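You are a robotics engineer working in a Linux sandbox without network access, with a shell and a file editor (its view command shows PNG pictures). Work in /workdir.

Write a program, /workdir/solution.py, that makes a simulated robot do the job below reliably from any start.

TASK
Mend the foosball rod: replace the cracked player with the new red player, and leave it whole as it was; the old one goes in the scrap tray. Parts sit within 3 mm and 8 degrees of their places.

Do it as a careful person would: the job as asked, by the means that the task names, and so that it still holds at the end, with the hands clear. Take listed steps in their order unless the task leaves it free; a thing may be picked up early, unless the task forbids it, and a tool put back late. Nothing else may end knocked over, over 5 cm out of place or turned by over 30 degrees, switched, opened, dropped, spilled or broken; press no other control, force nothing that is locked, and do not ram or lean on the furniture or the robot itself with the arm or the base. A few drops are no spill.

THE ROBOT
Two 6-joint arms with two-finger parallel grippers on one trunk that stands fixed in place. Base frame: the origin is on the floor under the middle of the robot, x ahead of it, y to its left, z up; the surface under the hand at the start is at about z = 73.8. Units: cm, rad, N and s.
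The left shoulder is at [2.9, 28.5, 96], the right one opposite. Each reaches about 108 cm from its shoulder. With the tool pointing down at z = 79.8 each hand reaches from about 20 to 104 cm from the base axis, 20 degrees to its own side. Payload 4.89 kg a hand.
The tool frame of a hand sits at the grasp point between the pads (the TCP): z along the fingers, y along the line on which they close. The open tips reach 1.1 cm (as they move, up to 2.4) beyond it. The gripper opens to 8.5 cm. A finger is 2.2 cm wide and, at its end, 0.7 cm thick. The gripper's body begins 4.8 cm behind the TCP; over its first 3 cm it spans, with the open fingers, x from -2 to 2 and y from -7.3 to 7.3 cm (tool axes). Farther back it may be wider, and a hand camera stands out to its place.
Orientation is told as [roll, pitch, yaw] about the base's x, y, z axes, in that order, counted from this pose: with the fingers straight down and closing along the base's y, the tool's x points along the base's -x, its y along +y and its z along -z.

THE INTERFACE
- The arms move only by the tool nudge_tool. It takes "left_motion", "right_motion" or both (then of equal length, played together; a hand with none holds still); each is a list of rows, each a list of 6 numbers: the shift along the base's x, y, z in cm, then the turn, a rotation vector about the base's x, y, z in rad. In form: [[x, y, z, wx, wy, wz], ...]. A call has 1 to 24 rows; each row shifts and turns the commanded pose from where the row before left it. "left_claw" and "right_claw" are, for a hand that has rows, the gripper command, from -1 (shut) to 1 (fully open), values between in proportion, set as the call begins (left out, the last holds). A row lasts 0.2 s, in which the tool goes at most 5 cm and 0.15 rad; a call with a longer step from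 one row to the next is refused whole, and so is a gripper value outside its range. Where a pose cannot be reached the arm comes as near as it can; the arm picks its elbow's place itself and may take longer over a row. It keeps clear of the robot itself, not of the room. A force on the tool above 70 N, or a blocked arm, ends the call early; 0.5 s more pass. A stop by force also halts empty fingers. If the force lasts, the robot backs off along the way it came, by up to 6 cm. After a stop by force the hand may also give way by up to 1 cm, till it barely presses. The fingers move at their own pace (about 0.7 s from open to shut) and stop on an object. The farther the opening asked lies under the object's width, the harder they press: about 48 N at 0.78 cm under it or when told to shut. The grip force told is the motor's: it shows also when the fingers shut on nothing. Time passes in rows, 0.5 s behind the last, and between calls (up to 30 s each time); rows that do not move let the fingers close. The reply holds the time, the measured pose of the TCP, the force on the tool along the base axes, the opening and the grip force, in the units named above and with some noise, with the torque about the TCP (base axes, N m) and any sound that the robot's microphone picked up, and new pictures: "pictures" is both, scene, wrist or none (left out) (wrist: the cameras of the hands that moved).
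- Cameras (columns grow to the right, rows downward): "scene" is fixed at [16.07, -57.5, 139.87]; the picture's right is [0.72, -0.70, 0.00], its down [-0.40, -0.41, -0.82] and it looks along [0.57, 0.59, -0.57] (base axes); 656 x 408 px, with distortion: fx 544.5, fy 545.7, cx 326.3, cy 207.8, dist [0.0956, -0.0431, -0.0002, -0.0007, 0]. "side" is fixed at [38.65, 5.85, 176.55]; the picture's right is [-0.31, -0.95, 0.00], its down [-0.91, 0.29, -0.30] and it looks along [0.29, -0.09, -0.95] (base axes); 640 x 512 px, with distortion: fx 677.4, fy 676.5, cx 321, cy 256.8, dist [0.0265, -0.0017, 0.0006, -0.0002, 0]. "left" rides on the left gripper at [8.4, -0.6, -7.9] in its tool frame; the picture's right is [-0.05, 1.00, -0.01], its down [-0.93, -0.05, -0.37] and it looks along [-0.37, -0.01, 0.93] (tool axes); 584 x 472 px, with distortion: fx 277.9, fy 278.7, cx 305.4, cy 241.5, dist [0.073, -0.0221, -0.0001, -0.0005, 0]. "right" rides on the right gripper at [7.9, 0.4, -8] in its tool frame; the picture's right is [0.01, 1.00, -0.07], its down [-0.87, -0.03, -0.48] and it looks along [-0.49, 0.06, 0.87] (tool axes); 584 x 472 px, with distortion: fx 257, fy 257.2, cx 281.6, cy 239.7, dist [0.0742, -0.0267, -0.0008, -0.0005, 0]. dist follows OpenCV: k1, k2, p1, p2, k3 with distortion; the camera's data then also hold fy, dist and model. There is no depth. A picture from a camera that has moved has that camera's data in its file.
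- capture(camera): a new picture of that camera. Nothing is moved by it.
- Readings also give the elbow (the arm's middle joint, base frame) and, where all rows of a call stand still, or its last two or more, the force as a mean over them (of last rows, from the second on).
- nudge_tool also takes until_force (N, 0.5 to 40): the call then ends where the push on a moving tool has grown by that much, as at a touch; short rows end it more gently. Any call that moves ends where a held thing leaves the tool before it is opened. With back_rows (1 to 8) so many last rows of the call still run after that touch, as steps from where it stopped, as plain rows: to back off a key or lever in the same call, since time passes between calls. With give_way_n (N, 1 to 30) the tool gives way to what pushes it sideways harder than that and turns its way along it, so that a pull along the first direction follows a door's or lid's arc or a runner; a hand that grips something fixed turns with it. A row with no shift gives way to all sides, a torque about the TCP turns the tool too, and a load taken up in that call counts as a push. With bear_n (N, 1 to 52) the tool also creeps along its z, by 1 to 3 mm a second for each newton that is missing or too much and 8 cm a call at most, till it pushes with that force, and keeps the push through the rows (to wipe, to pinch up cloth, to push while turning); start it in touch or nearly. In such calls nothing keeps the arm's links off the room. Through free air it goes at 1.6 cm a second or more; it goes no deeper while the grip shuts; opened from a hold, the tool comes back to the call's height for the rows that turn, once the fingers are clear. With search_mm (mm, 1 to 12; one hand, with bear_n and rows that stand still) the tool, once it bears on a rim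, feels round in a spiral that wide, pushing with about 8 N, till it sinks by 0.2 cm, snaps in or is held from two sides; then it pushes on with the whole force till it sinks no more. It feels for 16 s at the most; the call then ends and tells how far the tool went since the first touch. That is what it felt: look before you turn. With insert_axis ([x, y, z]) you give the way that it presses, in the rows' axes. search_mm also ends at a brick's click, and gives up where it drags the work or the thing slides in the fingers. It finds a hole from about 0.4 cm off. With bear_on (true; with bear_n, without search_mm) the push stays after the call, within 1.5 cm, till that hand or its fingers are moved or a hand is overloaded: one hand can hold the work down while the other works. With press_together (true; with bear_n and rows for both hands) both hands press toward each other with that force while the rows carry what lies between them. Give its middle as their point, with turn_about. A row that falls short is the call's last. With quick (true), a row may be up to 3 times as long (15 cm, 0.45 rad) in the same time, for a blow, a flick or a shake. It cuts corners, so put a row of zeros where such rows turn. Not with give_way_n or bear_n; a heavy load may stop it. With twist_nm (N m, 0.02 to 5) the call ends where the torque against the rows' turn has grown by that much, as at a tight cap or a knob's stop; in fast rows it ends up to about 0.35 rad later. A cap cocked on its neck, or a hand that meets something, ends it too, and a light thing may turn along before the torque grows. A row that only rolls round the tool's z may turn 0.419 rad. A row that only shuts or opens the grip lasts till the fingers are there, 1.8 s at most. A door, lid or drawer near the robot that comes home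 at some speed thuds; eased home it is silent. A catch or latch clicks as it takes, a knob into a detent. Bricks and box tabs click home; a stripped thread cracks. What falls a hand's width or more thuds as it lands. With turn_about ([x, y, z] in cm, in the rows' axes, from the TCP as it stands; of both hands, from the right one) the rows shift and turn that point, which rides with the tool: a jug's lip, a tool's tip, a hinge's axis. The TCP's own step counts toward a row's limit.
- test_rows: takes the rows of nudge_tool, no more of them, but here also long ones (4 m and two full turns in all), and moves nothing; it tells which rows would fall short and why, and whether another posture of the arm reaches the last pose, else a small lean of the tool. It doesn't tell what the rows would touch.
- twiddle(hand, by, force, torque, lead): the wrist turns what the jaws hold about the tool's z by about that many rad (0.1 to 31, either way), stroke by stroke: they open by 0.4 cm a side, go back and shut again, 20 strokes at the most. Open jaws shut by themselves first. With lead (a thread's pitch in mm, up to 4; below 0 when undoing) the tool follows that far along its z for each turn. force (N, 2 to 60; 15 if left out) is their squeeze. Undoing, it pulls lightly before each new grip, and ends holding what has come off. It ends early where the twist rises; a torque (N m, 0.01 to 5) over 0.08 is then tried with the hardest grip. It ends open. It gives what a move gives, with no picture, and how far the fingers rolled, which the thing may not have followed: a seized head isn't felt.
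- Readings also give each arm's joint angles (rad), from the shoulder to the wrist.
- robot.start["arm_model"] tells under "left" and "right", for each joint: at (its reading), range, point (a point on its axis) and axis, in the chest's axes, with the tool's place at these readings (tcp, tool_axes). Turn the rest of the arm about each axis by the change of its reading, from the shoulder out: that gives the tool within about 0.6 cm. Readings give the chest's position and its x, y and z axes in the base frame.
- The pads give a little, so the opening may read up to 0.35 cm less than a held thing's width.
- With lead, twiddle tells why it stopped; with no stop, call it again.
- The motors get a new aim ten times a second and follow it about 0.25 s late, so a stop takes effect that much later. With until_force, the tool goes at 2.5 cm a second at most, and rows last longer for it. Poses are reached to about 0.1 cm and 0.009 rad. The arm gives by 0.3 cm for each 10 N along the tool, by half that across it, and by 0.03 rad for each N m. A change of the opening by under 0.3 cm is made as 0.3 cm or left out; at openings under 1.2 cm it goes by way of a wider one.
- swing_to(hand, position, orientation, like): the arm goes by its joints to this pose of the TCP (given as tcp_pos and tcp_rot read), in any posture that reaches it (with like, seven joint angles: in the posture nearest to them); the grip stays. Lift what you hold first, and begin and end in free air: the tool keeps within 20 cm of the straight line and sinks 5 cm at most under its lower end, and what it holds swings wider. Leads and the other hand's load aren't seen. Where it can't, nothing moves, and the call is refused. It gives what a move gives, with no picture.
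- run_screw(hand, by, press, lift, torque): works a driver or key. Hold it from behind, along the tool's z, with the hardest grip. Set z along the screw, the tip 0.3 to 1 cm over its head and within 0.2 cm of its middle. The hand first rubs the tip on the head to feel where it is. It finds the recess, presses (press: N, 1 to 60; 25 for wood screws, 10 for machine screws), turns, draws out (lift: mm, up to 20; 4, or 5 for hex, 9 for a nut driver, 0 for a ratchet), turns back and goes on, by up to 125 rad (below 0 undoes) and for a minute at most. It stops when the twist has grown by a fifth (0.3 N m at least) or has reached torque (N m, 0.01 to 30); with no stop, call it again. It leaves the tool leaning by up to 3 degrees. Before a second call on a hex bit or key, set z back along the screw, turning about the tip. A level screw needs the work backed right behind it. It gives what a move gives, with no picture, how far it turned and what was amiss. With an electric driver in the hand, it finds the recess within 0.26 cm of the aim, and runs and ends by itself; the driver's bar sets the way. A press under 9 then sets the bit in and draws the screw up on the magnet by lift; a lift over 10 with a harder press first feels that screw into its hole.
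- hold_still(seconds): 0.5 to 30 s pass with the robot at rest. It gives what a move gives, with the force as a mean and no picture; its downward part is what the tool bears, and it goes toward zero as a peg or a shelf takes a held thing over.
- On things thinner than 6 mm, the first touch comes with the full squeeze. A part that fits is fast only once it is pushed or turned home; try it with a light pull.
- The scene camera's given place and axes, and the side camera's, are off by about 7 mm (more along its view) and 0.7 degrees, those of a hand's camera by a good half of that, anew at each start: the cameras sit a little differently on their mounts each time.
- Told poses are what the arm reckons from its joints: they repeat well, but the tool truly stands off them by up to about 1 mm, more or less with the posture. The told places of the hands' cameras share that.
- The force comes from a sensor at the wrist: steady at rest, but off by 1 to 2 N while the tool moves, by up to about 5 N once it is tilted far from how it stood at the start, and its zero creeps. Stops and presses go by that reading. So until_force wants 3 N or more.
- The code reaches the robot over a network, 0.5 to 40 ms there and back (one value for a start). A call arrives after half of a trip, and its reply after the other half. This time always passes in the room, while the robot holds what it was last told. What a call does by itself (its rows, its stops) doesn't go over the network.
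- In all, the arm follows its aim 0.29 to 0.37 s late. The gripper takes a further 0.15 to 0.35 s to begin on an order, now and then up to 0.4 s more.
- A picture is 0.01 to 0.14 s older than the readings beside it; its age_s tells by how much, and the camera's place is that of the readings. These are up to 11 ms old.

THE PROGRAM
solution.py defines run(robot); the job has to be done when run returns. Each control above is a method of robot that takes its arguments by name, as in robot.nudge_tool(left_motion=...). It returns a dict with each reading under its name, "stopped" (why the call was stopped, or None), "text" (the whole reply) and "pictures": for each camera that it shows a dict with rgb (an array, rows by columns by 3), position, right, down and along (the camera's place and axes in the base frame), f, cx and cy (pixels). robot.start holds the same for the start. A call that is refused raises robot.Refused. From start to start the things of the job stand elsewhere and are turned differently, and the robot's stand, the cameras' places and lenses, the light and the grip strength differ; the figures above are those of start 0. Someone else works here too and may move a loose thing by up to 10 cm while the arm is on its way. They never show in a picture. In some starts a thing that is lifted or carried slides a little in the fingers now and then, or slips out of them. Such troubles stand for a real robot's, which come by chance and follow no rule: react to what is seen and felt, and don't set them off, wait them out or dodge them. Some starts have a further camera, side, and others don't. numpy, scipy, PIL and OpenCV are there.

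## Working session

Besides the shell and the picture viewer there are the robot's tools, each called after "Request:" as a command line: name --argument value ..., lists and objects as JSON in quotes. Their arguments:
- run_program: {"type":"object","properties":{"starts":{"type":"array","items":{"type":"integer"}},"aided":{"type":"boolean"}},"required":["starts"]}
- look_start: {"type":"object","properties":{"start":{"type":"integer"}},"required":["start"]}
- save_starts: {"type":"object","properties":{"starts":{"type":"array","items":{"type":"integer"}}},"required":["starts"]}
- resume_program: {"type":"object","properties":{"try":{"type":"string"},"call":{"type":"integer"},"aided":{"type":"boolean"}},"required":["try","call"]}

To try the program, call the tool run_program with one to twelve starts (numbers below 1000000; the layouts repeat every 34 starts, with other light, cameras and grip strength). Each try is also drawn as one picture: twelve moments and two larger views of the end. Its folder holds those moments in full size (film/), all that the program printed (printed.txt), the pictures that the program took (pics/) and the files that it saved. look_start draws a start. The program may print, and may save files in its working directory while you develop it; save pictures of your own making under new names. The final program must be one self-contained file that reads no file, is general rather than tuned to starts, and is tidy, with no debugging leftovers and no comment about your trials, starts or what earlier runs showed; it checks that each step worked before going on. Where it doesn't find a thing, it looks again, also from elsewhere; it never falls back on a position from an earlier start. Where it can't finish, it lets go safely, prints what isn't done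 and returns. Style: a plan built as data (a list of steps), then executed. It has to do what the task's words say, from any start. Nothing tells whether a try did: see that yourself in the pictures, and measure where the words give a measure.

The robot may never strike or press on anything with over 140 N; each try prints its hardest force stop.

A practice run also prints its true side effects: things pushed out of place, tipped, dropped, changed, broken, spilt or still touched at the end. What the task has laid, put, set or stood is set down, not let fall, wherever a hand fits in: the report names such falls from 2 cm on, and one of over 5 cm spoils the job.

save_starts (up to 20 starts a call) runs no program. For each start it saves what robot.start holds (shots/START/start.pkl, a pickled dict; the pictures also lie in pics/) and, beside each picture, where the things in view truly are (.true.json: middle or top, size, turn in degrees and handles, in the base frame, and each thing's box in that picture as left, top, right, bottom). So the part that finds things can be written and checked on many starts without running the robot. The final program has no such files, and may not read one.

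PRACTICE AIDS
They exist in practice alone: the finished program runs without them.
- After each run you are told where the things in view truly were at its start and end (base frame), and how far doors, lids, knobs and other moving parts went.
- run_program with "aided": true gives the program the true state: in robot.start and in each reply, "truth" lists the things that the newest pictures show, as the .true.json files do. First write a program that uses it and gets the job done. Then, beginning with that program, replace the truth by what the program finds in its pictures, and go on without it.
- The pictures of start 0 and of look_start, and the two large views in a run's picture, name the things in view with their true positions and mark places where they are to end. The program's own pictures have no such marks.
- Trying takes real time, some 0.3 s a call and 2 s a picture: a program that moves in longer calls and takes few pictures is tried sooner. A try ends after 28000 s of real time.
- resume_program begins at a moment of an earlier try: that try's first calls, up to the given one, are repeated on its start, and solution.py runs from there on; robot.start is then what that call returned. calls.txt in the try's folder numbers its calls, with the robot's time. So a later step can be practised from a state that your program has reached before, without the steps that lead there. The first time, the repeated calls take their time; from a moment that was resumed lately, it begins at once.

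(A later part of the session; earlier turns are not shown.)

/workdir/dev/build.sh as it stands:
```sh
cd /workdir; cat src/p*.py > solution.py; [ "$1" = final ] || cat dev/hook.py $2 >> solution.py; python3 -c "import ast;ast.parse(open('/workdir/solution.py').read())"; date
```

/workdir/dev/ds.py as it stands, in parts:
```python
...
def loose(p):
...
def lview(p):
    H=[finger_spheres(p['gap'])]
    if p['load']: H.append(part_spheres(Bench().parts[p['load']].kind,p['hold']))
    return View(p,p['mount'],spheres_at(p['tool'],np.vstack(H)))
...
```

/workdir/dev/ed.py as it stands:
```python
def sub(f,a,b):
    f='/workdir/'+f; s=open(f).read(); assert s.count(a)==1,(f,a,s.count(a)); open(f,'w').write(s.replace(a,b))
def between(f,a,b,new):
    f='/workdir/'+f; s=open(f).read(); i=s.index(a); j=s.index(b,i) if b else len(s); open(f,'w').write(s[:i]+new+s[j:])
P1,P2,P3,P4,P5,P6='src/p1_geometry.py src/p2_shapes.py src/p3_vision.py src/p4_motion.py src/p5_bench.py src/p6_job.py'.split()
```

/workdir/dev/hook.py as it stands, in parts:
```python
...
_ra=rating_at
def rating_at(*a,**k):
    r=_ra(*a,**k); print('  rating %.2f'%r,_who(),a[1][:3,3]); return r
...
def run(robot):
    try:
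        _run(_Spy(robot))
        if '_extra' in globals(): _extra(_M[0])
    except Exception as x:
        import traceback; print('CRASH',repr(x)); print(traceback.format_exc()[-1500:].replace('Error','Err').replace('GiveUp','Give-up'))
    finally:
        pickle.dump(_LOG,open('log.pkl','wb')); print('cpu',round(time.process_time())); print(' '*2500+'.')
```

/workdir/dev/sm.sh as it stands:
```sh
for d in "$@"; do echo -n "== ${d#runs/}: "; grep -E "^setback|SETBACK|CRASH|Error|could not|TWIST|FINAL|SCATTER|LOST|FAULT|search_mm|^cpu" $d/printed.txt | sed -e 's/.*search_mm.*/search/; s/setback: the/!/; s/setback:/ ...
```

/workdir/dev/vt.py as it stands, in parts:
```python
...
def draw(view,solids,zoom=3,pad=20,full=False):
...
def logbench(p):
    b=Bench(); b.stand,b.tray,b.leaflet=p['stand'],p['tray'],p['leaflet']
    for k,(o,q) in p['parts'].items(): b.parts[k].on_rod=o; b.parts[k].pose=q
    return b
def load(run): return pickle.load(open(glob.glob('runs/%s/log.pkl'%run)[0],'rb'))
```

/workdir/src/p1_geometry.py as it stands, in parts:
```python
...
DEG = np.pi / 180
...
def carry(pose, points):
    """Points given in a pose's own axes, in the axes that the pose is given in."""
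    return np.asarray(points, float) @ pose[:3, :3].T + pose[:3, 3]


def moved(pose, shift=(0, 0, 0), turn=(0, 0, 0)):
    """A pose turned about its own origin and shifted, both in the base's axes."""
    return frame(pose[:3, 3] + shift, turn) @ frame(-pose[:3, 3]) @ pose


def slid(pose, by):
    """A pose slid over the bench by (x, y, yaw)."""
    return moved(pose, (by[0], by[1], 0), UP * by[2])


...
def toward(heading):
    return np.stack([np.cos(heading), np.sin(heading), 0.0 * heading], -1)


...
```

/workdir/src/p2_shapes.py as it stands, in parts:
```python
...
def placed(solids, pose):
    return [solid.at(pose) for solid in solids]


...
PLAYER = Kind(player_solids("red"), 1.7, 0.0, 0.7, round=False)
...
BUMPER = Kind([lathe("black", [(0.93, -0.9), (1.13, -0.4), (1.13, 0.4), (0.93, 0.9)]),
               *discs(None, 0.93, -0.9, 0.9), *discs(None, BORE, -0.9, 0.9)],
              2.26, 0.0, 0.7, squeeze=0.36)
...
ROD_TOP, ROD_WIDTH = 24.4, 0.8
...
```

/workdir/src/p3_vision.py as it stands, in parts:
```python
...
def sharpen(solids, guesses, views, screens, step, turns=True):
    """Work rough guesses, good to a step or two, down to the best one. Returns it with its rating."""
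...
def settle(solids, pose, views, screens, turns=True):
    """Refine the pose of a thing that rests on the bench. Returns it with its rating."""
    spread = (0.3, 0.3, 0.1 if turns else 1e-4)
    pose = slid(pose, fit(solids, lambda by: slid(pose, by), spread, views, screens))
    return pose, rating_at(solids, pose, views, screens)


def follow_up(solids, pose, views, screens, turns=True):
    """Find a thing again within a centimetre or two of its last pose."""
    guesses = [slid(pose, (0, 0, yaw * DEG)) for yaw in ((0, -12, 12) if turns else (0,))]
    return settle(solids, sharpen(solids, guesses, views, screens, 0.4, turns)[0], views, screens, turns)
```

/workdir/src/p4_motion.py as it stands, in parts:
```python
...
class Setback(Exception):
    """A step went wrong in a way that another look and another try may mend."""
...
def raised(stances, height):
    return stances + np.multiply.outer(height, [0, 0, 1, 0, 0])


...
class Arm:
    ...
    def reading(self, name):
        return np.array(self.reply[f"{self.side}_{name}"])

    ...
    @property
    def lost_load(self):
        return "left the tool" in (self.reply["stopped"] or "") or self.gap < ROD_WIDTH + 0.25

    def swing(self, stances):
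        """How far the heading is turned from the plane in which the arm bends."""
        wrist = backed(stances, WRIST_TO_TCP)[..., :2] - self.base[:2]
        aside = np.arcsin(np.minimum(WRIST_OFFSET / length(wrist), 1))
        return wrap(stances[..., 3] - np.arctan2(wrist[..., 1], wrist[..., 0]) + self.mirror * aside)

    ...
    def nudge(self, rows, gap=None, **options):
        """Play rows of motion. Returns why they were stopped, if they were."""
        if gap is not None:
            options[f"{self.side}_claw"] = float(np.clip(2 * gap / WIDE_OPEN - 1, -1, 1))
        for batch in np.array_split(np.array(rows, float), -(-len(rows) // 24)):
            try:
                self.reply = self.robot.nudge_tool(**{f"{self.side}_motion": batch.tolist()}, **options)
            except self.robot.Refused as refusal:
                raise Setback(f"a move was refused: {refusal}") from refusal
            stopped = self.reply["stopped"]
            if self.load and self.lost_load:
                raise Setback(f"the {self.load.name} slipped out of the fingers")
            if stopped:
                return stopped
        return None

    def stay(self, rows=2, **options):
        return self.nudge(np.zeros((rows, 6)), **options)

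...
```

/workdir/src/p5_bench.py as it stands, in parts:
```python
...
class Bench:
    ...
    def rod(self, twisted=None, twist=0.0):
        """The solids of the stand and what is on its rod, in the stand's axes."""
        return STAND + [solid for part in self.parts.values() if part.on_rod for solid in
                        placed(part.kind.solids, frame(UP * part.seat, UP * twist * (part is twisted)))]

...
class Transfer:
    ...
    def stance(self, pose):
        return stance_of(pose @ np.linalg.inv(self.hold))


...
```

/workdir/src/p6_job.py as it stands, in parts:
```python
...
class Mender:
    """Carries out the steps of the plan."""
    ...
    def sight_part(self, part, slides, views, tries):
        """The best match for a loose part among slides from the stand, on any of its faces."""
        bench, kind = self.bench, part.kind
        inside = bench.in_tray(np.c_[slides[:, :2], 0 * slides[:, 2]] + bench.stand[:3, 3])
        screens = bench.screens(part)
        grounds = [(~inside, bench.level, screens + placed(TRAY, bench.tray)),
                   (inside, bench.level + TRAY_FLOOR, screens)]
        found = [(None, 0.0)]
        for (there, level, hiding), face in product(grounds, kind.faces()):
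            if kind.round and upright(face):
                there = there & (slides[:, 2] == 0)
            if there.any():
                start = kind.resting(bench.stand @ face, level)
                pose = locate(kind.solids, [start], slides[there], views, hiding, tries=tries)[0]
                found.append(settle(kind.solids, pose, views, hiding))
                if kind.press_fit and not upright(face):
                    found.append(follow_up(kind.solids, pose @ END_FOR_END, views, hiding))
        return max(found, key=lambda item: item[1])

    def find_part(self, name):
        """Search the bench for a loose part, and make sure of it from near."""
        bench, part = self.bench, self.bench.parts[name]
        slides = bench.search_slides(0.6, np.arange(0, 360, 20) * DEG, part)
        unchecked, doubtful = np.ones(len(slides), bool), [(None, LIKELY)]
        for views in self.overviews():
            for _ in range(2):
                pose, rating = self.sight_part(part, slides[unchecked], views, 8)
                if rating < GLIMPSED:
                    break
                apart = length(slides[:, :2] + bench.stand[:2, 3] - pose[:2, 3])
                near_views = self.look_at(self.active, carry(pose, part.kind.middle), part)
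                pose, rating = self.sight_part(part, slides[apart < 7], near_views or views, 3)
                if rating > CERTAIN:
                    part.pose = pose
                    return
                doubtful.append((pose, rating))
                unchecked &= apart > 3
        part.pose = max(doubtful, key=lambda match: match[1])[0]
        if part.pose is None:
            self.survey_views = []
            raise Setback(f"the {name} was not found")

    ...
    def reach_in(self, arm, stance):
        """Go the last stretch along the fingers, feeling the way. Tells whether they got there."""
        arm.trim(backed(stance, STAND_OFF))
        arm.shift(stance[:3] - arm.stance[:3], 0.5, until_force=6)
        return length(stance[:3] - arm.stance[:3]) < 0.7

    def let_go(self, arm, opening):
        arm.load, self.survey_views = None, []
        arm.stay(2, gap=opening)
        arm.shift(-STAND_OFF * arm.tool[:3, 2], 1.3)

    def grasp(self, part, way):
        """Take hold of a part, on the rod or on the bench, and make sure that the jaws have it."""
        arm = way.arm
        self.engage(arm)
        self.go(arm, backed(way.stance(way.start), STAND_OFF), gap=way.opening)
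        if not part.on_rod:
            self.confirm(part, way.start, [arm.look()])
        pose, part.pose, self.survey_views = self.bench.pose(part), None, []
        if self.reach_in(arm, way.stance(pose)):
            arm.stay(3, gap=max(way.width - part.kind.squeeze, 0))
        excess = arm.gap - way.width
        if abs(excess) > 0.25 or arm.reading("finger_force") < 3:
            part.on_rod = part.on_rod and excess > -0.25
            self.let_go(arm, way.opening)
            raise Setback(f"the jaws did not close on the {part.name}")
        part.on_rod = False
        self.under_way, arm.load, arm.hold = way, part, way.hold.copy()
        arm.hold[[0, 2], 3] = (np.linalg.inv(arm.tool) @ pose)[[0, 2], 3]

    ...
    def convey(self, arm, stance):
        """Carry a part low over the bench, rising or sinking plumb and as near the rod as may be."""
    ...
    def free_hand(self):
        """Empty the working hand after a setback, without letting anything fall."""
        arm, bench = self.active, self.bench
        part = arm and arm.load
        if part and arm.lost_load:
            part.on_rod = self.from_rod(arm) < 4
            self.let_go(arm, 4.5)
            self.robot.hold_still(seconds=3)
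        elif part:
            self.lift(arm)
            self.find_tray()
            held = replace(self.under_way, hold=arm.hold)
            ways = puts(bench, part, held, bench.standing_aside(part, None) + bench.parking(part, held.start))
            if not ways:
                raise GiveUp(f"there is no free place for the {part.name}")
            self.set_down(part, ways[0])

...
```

View /workdir/v/a.png

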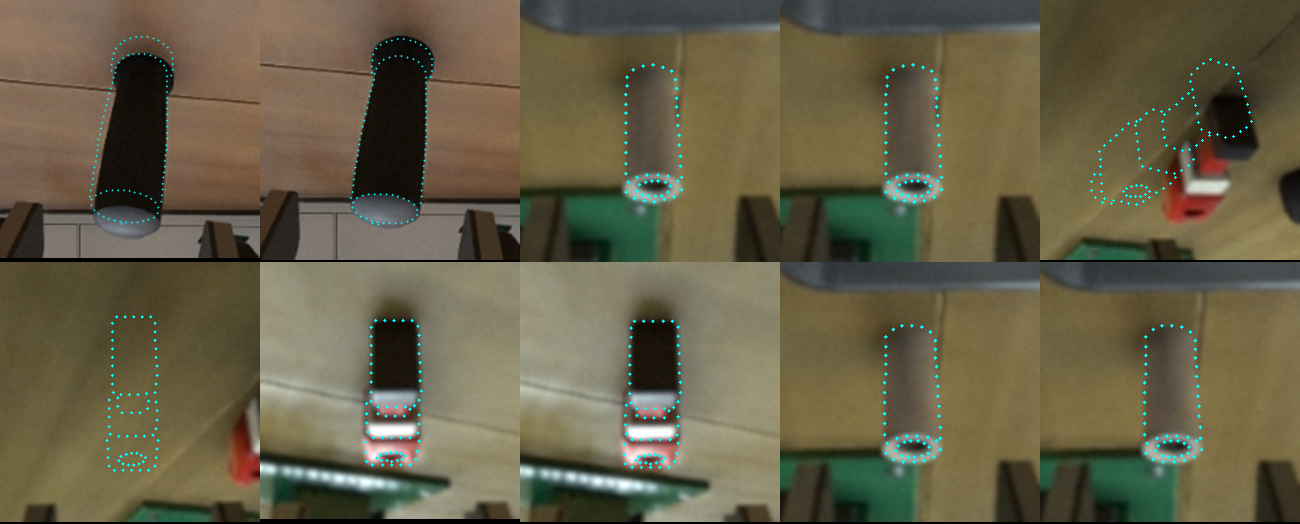

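```bash
cd /workdir && cat > /tmp/e.py <<'E'
exec(open('dev/ed.py').read())
between(P3,"    return settle(solids, sharpen(",None,'''    found = sharpen(solids, guesses, views, screens, 0.4, turns)[0]
    return max((settle(solids, guess, views, screens, turns) for guess in (pose, found)), key=rating_of)


''')
sub(P3,"def rating_at(",'''def rating_of(match):
    return match[1]


def rating_at(''')
sub(P6,"key=lambda item: item[1]","key=rating_of"); sub(P6,"key=lambda match: match[1]","key=rating_of")
between(P4,'    def lost_load','    def swing','''    def holding(self):
        """Whether the jaws press on something thicker than the bare rod."""
        return (self.gap > ROD_WIDTH + 0.25 and self.reading("finger_force") > 2
                and "left the tool" not in (self.reply["stopped"] or ""))

''')
sub(P4,"self.load and self.lost_load","self.load and not self.holding"); sub(P6,"part and arm.lost_load","part and not arm.holding")
between(P6,"        if self.reach_in(arm, way.stance(pose)):","            self.let_go(arm, way.opening)\n            raise Setback(f\"the jaws",'''        arrived = self.reach_in(arm, way.stance(pose))
        if arrived:
            arm.stay(3, gap=max(way.width - part.kind.squeeze, 0))
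        if not (arm.holding and -0.35 < arm.gap - way.width < 0.25):
            part.on_rod = part.on_rod and (arm.holding or not arrived)
''')
E
python3 /tmp/e.py
cat > dev/x3.py <<'E'
# practice-only faults of my own making
_done=set()
def _once(*k):
    if k in _done: return False
    _done.add(k); print('FAULT',*k); return True
_sd=Mender.set_down
def _set_down(m,part,way):
    arm=way.arm; b=m.bench
    if part.name not in('cracked player','new player') and _once('tip',part.name):
        m.convey(arm,raised(way.stance(way.goal),7.0 if part.kind.round else 9.0))
        T=arm.tool; ax=T[:3,1]*1.05 if part.kind.round else toward(arm.stance[3])*.85*arm.mirror
        arm.nudge([np.r_[0,0,-.6 if part.kind.round else -.5,ax/8]]*8); arm.load=None
        arm.stay(2,gap=6); arm.nudge([np.r_[0,0,1,-ax/8]]*8); raise Setback('x')
    _sd(m,part,way)
Mender.set_down=_set_down
_lg=Mender.let_go
def _let_go(m,arm,opening):
    p=arm.load
    if p and p.on_rod and not p.kind.round and arm.holding and _once('twist',p.name):
        arm.nudge([[0,0,0,0,0,.04 if p.name=='top player' else -.04]]*5,turn_about=list(((m.bench.stand-arm.tool)[:3,3]*(1,1,0))))
    _lg(m,arm,opening)
Mender.let_go=_let_go
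E
cat > dev/x4.py <<'E'
# practice-only faults of my own making
_done=set()
def _once(*k):
    if k in _done: return False
    _done.add(k); print('FAULT',*k); return True
_th=Mender.thread
def _thread(m,part,way):
    rng=np.random.default_rng(int(m.bench.stand[0,3]*1000)+len(_done)); s=rng.choice([-1,1])
    if _once('hold',part.name):
        arm=way.arm; arm.hold=moved(arm.hold,(rng.uniform(-.3,.3),0,rng.uniform(-.4,.1)),(0,s*8*DEG,0))
    _th(m,part,way)
Mender.thread=_thread
_pl=Mender.plan_transfer
def _pl2(m,part,g):
    if part.name=='cracked player' and _once('tray'):
        b=m.bench; rng=np.random.default_rng(int(b.stand[0,3]*1000)); b.tray=slid(b.tray,(*(rng.uniform(3,9)*toward(rng.uniform(2,4.3)))[:2],0))
    return _pl(m,part,g)
Mender.plan_transfer=_pl2
E
sed -i "s/print(' '\*2500+'.')/print(' '*2100+'.')/" dev/hook.py; bash dev/build.sh dev dev/x3.py
```

```text
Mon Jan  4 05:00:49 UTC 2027
```

Request:
run_program --starts '[45,48,49,60,86]' --aided true

```text
start 45: the program ran to its end; ended at 204 s after 89 calls; force stops 0; side effects: none; picture: runs/012_start45/film.png
truly, at the start (base frame, cm): rubber bumper middle [82.2, -20.9, 78.9], turned -83.0 degrees; red player middle [82.4, -22.2, 80.8], turned -83.0 degrees; white spacer middle [82.2, -20.9, 83.6], turned -83.0 degrees; red player middle [77.7, -32.7, 75.6], turned -74.0 degrees; white spacer middle [82.2, -21.0, 89.2], turned -83.0 degrees; red player middle [82.4, -22.2, 91.9], turned -83.0 degrees; rubber bumper middle [82.2, -21.0, 93.9], turned -83.0 degrees; black rod grip middle [82.2, -20.9, 99.8], turned -83.0 degrees; cracked player middle [82.4, -22.2, 86.4], turned -83.0 degrees; scrap tray top [81.1, 3.8, 75.0], turned -93.0 degrees
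truly, at the end (base frame, cm): rubber bumper middle [82.2, -20.9, 78.9], turned -83.0 degrees; red player middle [82.4, -22.2, 80.8], turned -83.0 degrees; white spacer middle [82.2, -20.9, 83.6], turned -83.0 degrees; red player middle [77.7, -32.7, 75.6], turned -74.0 degrees; white spacer middle [82.2, -20.9, 89.2], turned -83.0 degrees; red player middle [82.4, -22.2, 92.0], turned -83.0 degrees; rubber bumper middle [86.9, -35.5, 75.7], turned -126.0 degrees; black rod grip middle [86.9, -8.3, 78.4], turned 162.0 degrees; cracked player middle [82.4, -22.2, 86.4], turned -83.0 degrees; scrap tray top [81.1, 3.8, 75.0], turned -93.0 degrees
o<withdraw 18  [38.01, -57.99, 116.01] F [0.6, 0.3, -0.2] gap 4.01  
could not take off the bumper: it went wrong too often
not done: take off the bumper; take off the top player; take off the spacer; scrap the cracked player; put on the new player; put back the spacer; put back the top player; put back the bumper; put back the grip; see that the players stand square; take the hands away
cpu 32
                                                                                                                                                                                                                                                                                                                                                                                                                                                                                                                                                                                                                                                                                                                                                                                                                                                                                                                                                                                                                                                                                                                                                                                                                                                                                                                                                                                                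                                                                                                                                                                                                                                                                                                                                                                                                                                                                                                                                                                                                                                                                                                                                                                                    .

start 48: the program ran to its end; ended at 657 s after 273 calls; force stops 0; side effects: none; picture: runs/012_start48/film.png
truly, at the start (base frame, cm): rubber bumper middle [73.4, -20.6, 79.0], turned -80.0 degrees; red player middle [73.6, -21.9, 80.9], turned -80.0 degrees; white spacer middle [73.4, -20.7, 83.7], turned -80.0 degrees; red player middle [84.8, -17.2, 75.7], turned 124.0 degrees; white spacer middle [73.4, -20.7, 89.3], turned -80.0 degrees; red player middle [73.6, -21.9, 92.0], turned -80.0 degrees; rubber bumper middle [73.4, -20.7, 93.9], turned -80.0 degrees; black rod grip middle [73.4, -20.6, 99.9], turned -80.0 degrees; cracked player middle [73.6, -21.9, 86.5], turned -80.0 degrees; scrap tray top [71.3, 7.3, 75.1], turned -86.0 degrees
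truly, at the end (base frame, cm): rubber bumper middle [73.4, -20.6, 79.0], turned -81.0 degrees; red player middle [73.6, -21.9, 80.9], turned -81.0 degrees; white spacer middle [73.4, -20.7, 83.7], turned -81.0 degrees; red player middle [73.6, -21.9, 86.5], turned -79.0 degrees; white spacer middle [73.3, -20.7, 89.3], turned -34.0 degrees; red player middle [73.6, -21.9, 92.0], turned -80.0 degrees; rubber bumper middle [73.4, -20.7, 94.0], turned 17.0 degrees; black rod grip middle [73.4, -20.6, 99.9], turned -57.0 degrees; cracked player middle [71.0, 7.2, 76.1], turned -110.0 degrees; scrap tray top [71.3, 7.3, 75.1], turned -86.0 degrees; ball lever middle [57.8, 69.5, 78.9], turned -80.0 degrees
646.9 r follow<go<look_from 16  [65.63, -22.66, 89.71] F [2.9, 1.3, 0.5] gap 8.53  
  #271 649.9 r follow<go<look_from 11  [68.33, -14.44, 93.77] F [0.2, 1.1, -0.1] gap 8.53 0.1 
TWIST bot -1.5 /-1
TWIST top 1.5 /0
TWIST new 1.5 /1
done: see that the players stand square
  #273 657.4 r follow<go<withdraw 17  [38.02, -57.95, 115.94] F [0.3, -0.3, -0.3] gap 8.53  
done: take the hands away
cpu 49
                                                                                                                                                                                                                                                                                                                                                                                                                                                                                                                                                                                                                                                                                                                                                                                                                                                                                                                                                                                                                                                                                                                                                                                                                                                                                                                                      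                                                                                                                                                                                                                                                                                                                                                                                                                                                                                                                                                                                                                                                                                                                                                                                                                                              .

start 49: the program ran to its end; ended at 383 s after 180 calls; force stops 0; side effects: none; picture: runs/012_start49/film.png
truly, at the start (base frame, cm): rubber bumper middle [71.0, -23.4, 77.9], turned -80.0 degrees; red player middle [71.2, -24.6, 79.8], turned -80.0 degrees; white spacer middle [71.0, -23.4, 82.6], turned -80.0 degrees; red player middle [81.5, -44.6, 74.6], turned -170.0 degrees; white spacer middle [71.0, -23.4, 88.2], turned -80.0 degrees; red player middle [71.2, -24.7, 90.9], turned -80.0 degrees; rubber bumper middle [71.0, -23.4, 92.8], turned -80.0 degrees; black rod grip middle [71.0, -23.4, 98.8], turned -80.0 degrees; cracked player middle [71.2, -24.6, 85.4], turned -80.0 degrees; scrap tray top [70.9, 5.8, 74.0], turned -91.0 degrees; scrap tray middle [70.9, 5.8, 75.0], turned -91.0 degrees; valve plunger middle [62.7, 30.9, 76.0], turned -110.0 degrees; plunger rest middle [63.1, 31.8, 74.7], turned -110.0 degrees
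truly, at the end (base frame, cm): rubber bumper middle [71.0, -23.4, 77.9], turned -80.0 degrees; red player middle [71.2, -24.6, 79.8], turned -80.0 degrees; white spacer middle [71.0, -23.4, 82.6], turned -80.0 degrees; red player middle [81.5, -44.6, 74.6], turned -170.0 degrees; white spacer middle [71.0, -23.4, 88.2], turned -80.0 degrees; red player middle [71.2, -24.6, 90.9], turned -80.0 degrees; rubber bumper middle [83.1, -38.0, 74.7], turned 123.0 degrees; black rod grip middle [75.0, -10.5, 77.3], turned -43.0 degrees; cracked player middle [71.2, -24.6, 85.4], turned -80.0 degrees; scrap tray top [70.9, 5.8, 74.0], turned -91.0 degrees; ball lever middle [55.5, 66.8, 77.8], turned -80.0 degrees
ithdraw 18  [38.02, -57.91, 116.01] F [0.6, 0.2, -0.5] gap 4.49 0.1 
could not take off the bumper: it went wrong too often
not done: take off the bumper; take off the top player; take off the spacer; scrap the cracked player; put on the new player; put back the spacer; put back the top player; put back the bumper; put back the grip; see that the players stand square; take the hands away
cpu 42
                                                                                                                                                                                                                                                                                                                                                                                                                                                                                                                                                                                                                                                                                                                                                                                                                                                                                                                                                                                                                                                                                                                                                                                                                                                                                                                                   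                                                                                                                                                                                                                                                                                                                                                                                                                                                                                                                                                                                                                                                                                                                                                                                                                                                 .

start 60: the program ran to its end; ended at 754 s after 337 calls; force stops 0; side effects: none; picture: runs/012_start60/film.png
truly, at the start (base frame, cm): rubber bumper middle [67.1, -18.2, 77.8], turned -86.0 degrees; red player middle [67.2, -19.5, 79.7], turned -86.0 degrees; white spacer middle [67.1, -18.2, 82.5], turned -86.0 degrees; red player middle [73.8, -14.5, 74.5], turned 65.0 degrees; white spacer middle [67.1, -18.2, 88.0], turned -86.0 degrees; red player middle [67.2, -19.5, 90.8], turned -86.0 degrees; rubber bumper middle [67.1, -18.2, 92.7], turned -86.0 degrees; black rod grip middle [67.1, -18.2, 98.6], turned -86.0 degrees; cracked player middle [67.2, -19.5, 85.2], turned -86.0 degrees; scrap tray top [57.2, -15.5, 73.9], turned -78.0 degrees
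truly, at the end (base frame, cm): rubber bumper middle [67.1, -18.2, 77.8], turned -86.0 degrees; red player middle [67.2, -19.5, 79.7], turned -86.0 degrees; white spacer middle [67.1, -18.2, 82.5], turned -86.0 degrees; red player middle [67.2, -19.5, 85.2], turned -85.0 degrees; white spacer middle [67.1, -18.2, 88.0], turned 67.0 degrees; red player middle [67.2, -19.5, 90.8], turned -87.0 degrees; rubber bumper middle [67.2, -18.2, 92.8], turned -135.0 degrees; black rod grip middle [67.1, -18.2, 98.6], turned 94.0 degrees; cracked player middle [57.4, -15.6, 74.9], turned -101.0 degrees; scrap tray top [57.2, -15.5, 73.9], turned -78.0 degrees
33 743.6 r follow<go<look_from 16  [59.19, -19.43, 88.45] F [-0.4, 1.3, 1.8] gap 8.53  
  #335 746.6 r follow<go<look_from 11  [62.7, -11.48, 92.48] F [0.2, 0.7, 0.8] gap 8.53 0.1 
TWIST bot 0.0 /0
TWIST top -1.5 /-1
TWIST new 0.0 /1
done: see that the players stand square
  #337 754.4 r follow<go<withdraw 17  [37.94, -57.99, 116.05] F [0.1, 0.9, 0.8] gap 8.53  
done: take the hands away
cpu 63
                                                                                                                                                                                                                                                                                                                                                                                                                                                                                                                                                                                                                                                                                                                                                                                                                                                                                                                                                                                                                                                                                                                                                                                                                                                                                                                                                                                              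                                                                                                                                                                                                                                                                                                                                                                                                                                                                                                                                                                                                                                                                                                                                                                                      .

start 86: the program ran to its end; ended at 713 s after 295 calls; force stops 0; side effects: none; picture: runs/012_start86/film.png
truly, at the start (base frame, cm): rubber bumper middle [83.7, 18.7, 78.0], turned -59.0 degrees; red player middle [84.3, 17.6, 79.9], turned -59.0 degrees; white spacer middle [83.7, 18.7, 82.7], turned -59.0 degrees; red player middle [91.9, 27.0, 74.7], turned -50.0 degrees; white spacer middle [83.7, 18.6, 88.2], turned -59.0 degrees; red player middle [84.3, 17.5, 91.0], turned -59.0 degrees; rubber bumper middle [83.7, 18.6, 92.9], turned -59.0 degrees; black rod grip middle [83.7, 18.7, 98.8], turned -59.0 degrees; cracked player middle [84.3, 17.6, 85.4], turned -59.0 degrees; scrap tray top [74.0, 44.8, 74.1], turned -58.0 degrees
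truly, at the end (base frame, cm): 
713.1 l follow<go<withdraw 15  [38.01, 58.1, 115.94] F [0.1, 0.2, 0.7] gap 8.48 0.1 
could not take off the top player: it went wrong too often
not done: take off the top player; take off the spacer; scrap the cracked player; put on the new player; put back the spacer; put back the top player; put back the bumper; put back the grip; see that the players stand square; take the hands away
cpu 187
                                                                                                                                                                                                                                                                                                                                                                                                                                                                                                                                                                                                                                                                                                                                                                                                                                                                                                                                                                                                                                                                                                                                                                                                                                                                                                                                                                                                                                                                                                                                                                                                                                                                                                                                                                                                                                                                                                                                                                                                                                             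                                                                                                                                       .
```

```bash
cd /workdir && bash dev/sm.sh runs/012_*
```

```text
== 012_start45: FAULT tip grip;! x;FAULT tip bumper;! x;7 !re is no clear way for the hand;could not take off the bumper: it went wrong too often;cpu 32;

== 012_start48: FAULT tip grip;! x;FAULT tip bumper;! x;FAULT tip top;! x;FAULT tip spacer;! x;FAULT twist new;search;FAULT twist top;search;bot 0.0 /-1;top 9.0 /9;new -10.5 /-11;! a stood askew;bot 0.0 /-1;top 12.0 /11;new 0.0 /1;! a stood askew;bot -1.5 /-1;top 1.5 /0;new 1.5 /1;cpu 49;

== 012_start49: FAULT tip grip;! x;FAULT tip bumper;! x;7 ! jaws did not close on the bumper;could not take off the bumper: it went wrong too often;cpu 42;

== 012_start60: FAULT tip grip;! x;FAULT tip bumper;! x;! jaws did not close on the bumper;FAULT tip top;! x;FAULT tip spacer;! x;FAULT twist new;! jaws did not close on the top;FAULT twist top;search;bot -1.5 /0;top 12.0 /11;new -12.0 /-12;! a stood askew;bot 0.0 /0;top 10.5 /10;new 1.5 /1;! a stood askew;bot 0.0 /0;top -1.5 /-1;new 0.0 /1;cpu 63;

== 012_start86: FAULT tip grip;! x;! grip slipped;FAULT tip bumper;! x;FAULT tip top;! top slipped;7 ! top was not found;could not take off the top: it went wrong too often;cpu 187;
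```

```bash
cd /workdir && sed -i "s/print(' '\*2100+'.')/print(' '*2500+'.')/" dev/hook.py; f(){ sed -e "s/stopped in row \([0-9]*\).*/stop\1/; s/{.*}//; s/, /,/g; s/  */ /g; s/follow<//; s/settle<//; s/<find_part//" | cut -c1-130; }; echo 45; grep -m1 -B5 "no clear way" runs/012_start45/printed.txt | f; echo 49; grep -m2 -B14 "did not close" runs/012_start49/printed.txt | grep -E "PLAN|CMP|reach_in|stay<grasp|rating 0.[5-9]" | f; echo 60; grep -m2 -B14 "did not close" runs/012_start60/printed.txt | grep -E "PLAN|CMP|shift<reach_in|stay<grasp" | f; echo 86; grep -m1 -B9 "top player slipped" runs/012_start86/printed.txt | f;  echo 48; grep -m1 -A6 "TWIST new" runs/012_start48/printed.txt | f; cat > dev/t4.py <<'E'
from ds import *
L=load('012_start86'); S=np.linalg.inv(L[-1]['stand'])
for p in L[-6:]: print(p['n'],[(carry(S,t['centre']).round(1),t['tilt']) for k,t in loose(p) if k is PLAYER])
E
python3 dev/t4.py | tail -3
```

```text
45
 #87 198.6 r shift<let_go<set_down 4 [85.17,-38.1,81.89] F [-1.0,-0.1,1.7] gap 4.01 0.1 
 rating 0.86 follow_up<confirm<set_down [ 86.98 -35.61 75.78]
 rating 0.85 follow_up<confirm<set_down [ 86.96 -35.6 75.78]
CMP confirm bumper err [ 0.11 -0.08 0.08] yaw -36/-126 tilt 90/90
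PLAN bumper right True cost 20.1 w 2.3 [14. 2. 3. 48. 27.] [ -4. -12. 2. -0. -63.] cpu 0.1
setback: there is no clear way for the hand
49
 rating 0.59 sight_part [ 83.19 -38.06 74.52]
 rating 0.98 sight_part [ 83.13 -37.97 74.75]
PLAN bumper right True cost 8.5 w 2.3 [ 18. 10. 3. -158. 27.] [ 16. -4. 2. -60. -63.] cpu 0.3
 rating 0.50 follow_up<confirm<grasp [ 83.17 -37.96 74.75]
 rating 0.58 follow_up<confirm<grasp [ 83.48 -38.35 74.75]
CMP confirm bumper err [ 0.38 -0.35 0.05] yaw 116/117 tilt 90/90
 #74 172.0 r trim<reach_in 2 [85.02,-41.48,80.92] F [-0.5,0.7,0.9] gap 4.52 0.1 
 #75 174.6 r shift<reach_in<grasp 10 [83.99,-39.5,76.37] F [0.0,0.4,1.6] gap 4.52 
 #76 176.5 r stay<grasp 3 [84.06,-39.56,76.4] F [-0.3,0.8,1.3] gap 1.91 0.1 
 rating 0.60 sight_part [ 83.22 -38.07 74.52]
 rating 0.85 sight_part [ 83.18 -37.99 74.75]
PLAN bumper right True cost 8.6 w 2.3 [ 18. 10. 3. -157. 27.] [ 16. -4. 2. -60. -63.] cpu 0.3
 rating 0.54 follow_up<confirm<grasp [ 83.17 -38. 74.75]
 rating 0.59 follow_up<confirm<grasp [ 83.44 -38.28 74.75]
CMP confirm bumper err [ 0.34 -0.28 0.05] yaw 112/117 tilt 90/90
 #90 204.6 r trim<reach_in 4 [84.86,-41.55,80.91] F [0.0,0.7,0.1] gap 4.52 0.1 
 #91 205.6 r trim<reach_in 2 [84.78,-41.6,80.94] F [0.2,1.1,0.5] gap 4.52 0.1 
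 #92 208.5 r shift<reach_in<grasp 11 [83.87,-39.37,76.41] F [-0.1,1.1,1.1] gap 4.52 0.1 
 #93 210.3 r stay<grasp 3 [83.86,-39.37,76.41] F [-0.3,1.2,1.5] gap 1.91 
60
PLAN bumper right True cost 8.1 w 2.3 [-15. 6. 3. -41. 27.] [ -16. 2. 2. -150. -63.] cpu 0.1
CMP confirm bumper err [-0.02 -0.11 -0.01] yaw -127/47 tilt 90/90
 #71 168.7 r shift<reach_in<grasp 10 [72.36,-2.93,76.27] F [0.1,0.0,0.1] gap 4.52 
 #72 170.4 r stay<grasp 3 [72.36,-2.93,76.26] F [0.0,0.0,0.3] gap 1.91 0.1 
PLAN top player right True cost 1.9 w 1.7 [-18. -8. 3. 89. 27.] [ 1. -0. 19. 180. 27.] cpu 0.0
CMP confirm top player err [ 0.02 0. -0.04] yaw -177/-177 tilt 0/0
 #220 498.4 r shift<reach_in<grasp 11 [57.62,-0.46,76.33] F [-0.5,1.2,1.1] gap 3.97 
 #221 500.3 r stay<grasp 3 [57.62,-0.46,76.33] F [-0.4,1.2,1.0] gap 0.0 35.4 
86
 #99 226.3 l go<grasp 13 [75.79,26.09,89.98] F [-0.1,-0.1,0.4] gap 3.92 0.1 
 #100 229.4 l go<grasp 12 [82.22,21.31,97.3] F [-0.6,0.8,0.9] gap 3.92 0.1 
 #101 230.5 l trim<reach_in 2 [82.1,21.3,97.21] F [-0.5,0.6,0.9] gap 3.92 0.1 
 #102 233.1 l shift<reach_in<grasp 10 [83.31,19.27,92.85] F [-0.9,0.4,1.0] gap 3.92 0.1 
 #103 235.0 l stay<grasp 3 [83.31,19.28,92.86] F [-1.2,0.6,1.2] gap 1.72 37.2 
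 #104 237.6 l shift<lift 10 [83.25,19.31,102.4] F [-0.9,0.3,0.0] gap 1.72 36.2 
FAULT tip top player
 #105 240.1 l go<convey 9 [80.88,7.36,102.43] F [-0.5,0.4,0.4] gap 1.72 37.1 
 #106 241.9 l go<convey 7 [80.9,7.37,86.25] F [-0.8,0.2,1.2] gap 0.0 29.1 ['stop7
setback: the top player slipped out of the fingers
48
TWIST new -10.5 /-11
 #240 586.6 r go<square 13 [68.06,-23.27,96.29] F [2.3,0.7,-0.6] gap 5.44 
 #241 589.9 r go<square 13 [74.88,-29.06,97.94] F [1.2,-1.0,-0.4] gap 5.44 0.1 
 #242 592.6 r shift<reach_in<square 10 [74.4,-26.26,93.84] F [0.7,-1.0,-0.2] gap 5.44 0.1 
 #243 594.5 r stay<square<square_players 3 [74.4,-26.27,93.86] F [1.0,-1.2,-0.2] gap 1.19 0.1 
 #244 596.2 r stay<let_go<square 2 [74.4,-26.27,93.85] F [1.1,-0.9,-0.4] gap 5.47 0.1 
 #245 597.7 r shift<let_go<square 4 [74.87,-29.1,97.91] F [0.7,-0.7,-0.6] gap 5.47 0.1 
288 []
290 []
292 []
```

```bash
cd /workdir && cat > dev/t4.py <<'E'
from ds import *
ims=[]
for r,lo,hi in(('012_start49',64,74),('012_start49',82,90),('012_start60',60,71)):
    L=[p for p in load(r) if lo<p['n']<hi]; q=logbench(L[-1]).parts['bumper']
    for p in L[-3:]: ims.append(cv2.resize(draw(lview(p),placed(BUMPER.solids,q.pose),4,10),(140,140),interpolation=cv2.INTER_AREA))
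L=load('012_start86'); P=[p for p in L if p['n']>106][:2]
cv2.imwrite('v/a.png',np.vstack([np.hstack(ims),np.pad(np.hstack([p['rgb'][::-1,::-1,::-1] for p in P]),((0,0),(0,92),(0,0)))]))
print([p['n'] for p in P],[[(t['name'],t['centre']) for t in p['truth'] if 'player' in t['name']] for p in P])
E
python3 dev/t4.py; grep -A3 -m1 "#106" runs/012_start86/printed.txt | cut -c1-220; ls runs/012_start86 runs/012_start86/film | head -30 | tr '\n' ' '
```

```text
[110, 112] [[], []]
  #106 241.9 l follow<go<convey 7  [80.9, 7.37, 86.25] F [-0.8, 0.2, 1.2] gap 0.0 29.1 ['stopped in row 7 (left hand): the held thing left the tool; the commanded pose is now the ']
setback: the top player slipped out of the fingers
  #107 243.5 l stay<let_go<free_hand 2  [80.89, 7.37, 86.23] F [-0.9, -0.1, 1.2] gap 4.48  
  #108 245.0 l shift<let_go<free_hand 4  [79.02, 8.68, 90.67] F [-0.5, -0.2, 0.5] gap 4.48  
runs/012_start86: calls.txt film film.png log.pkl pics printed.txt solution.py  runs/012_start86/film: 00_0s.png 01_30s.png 02_68s.png 03_100s.png 04_128s.png 05_166s.png 06_212s.png 07_269s.png 08_340s.png 09_465s.png 10_579s.png 11_713s.png 
```

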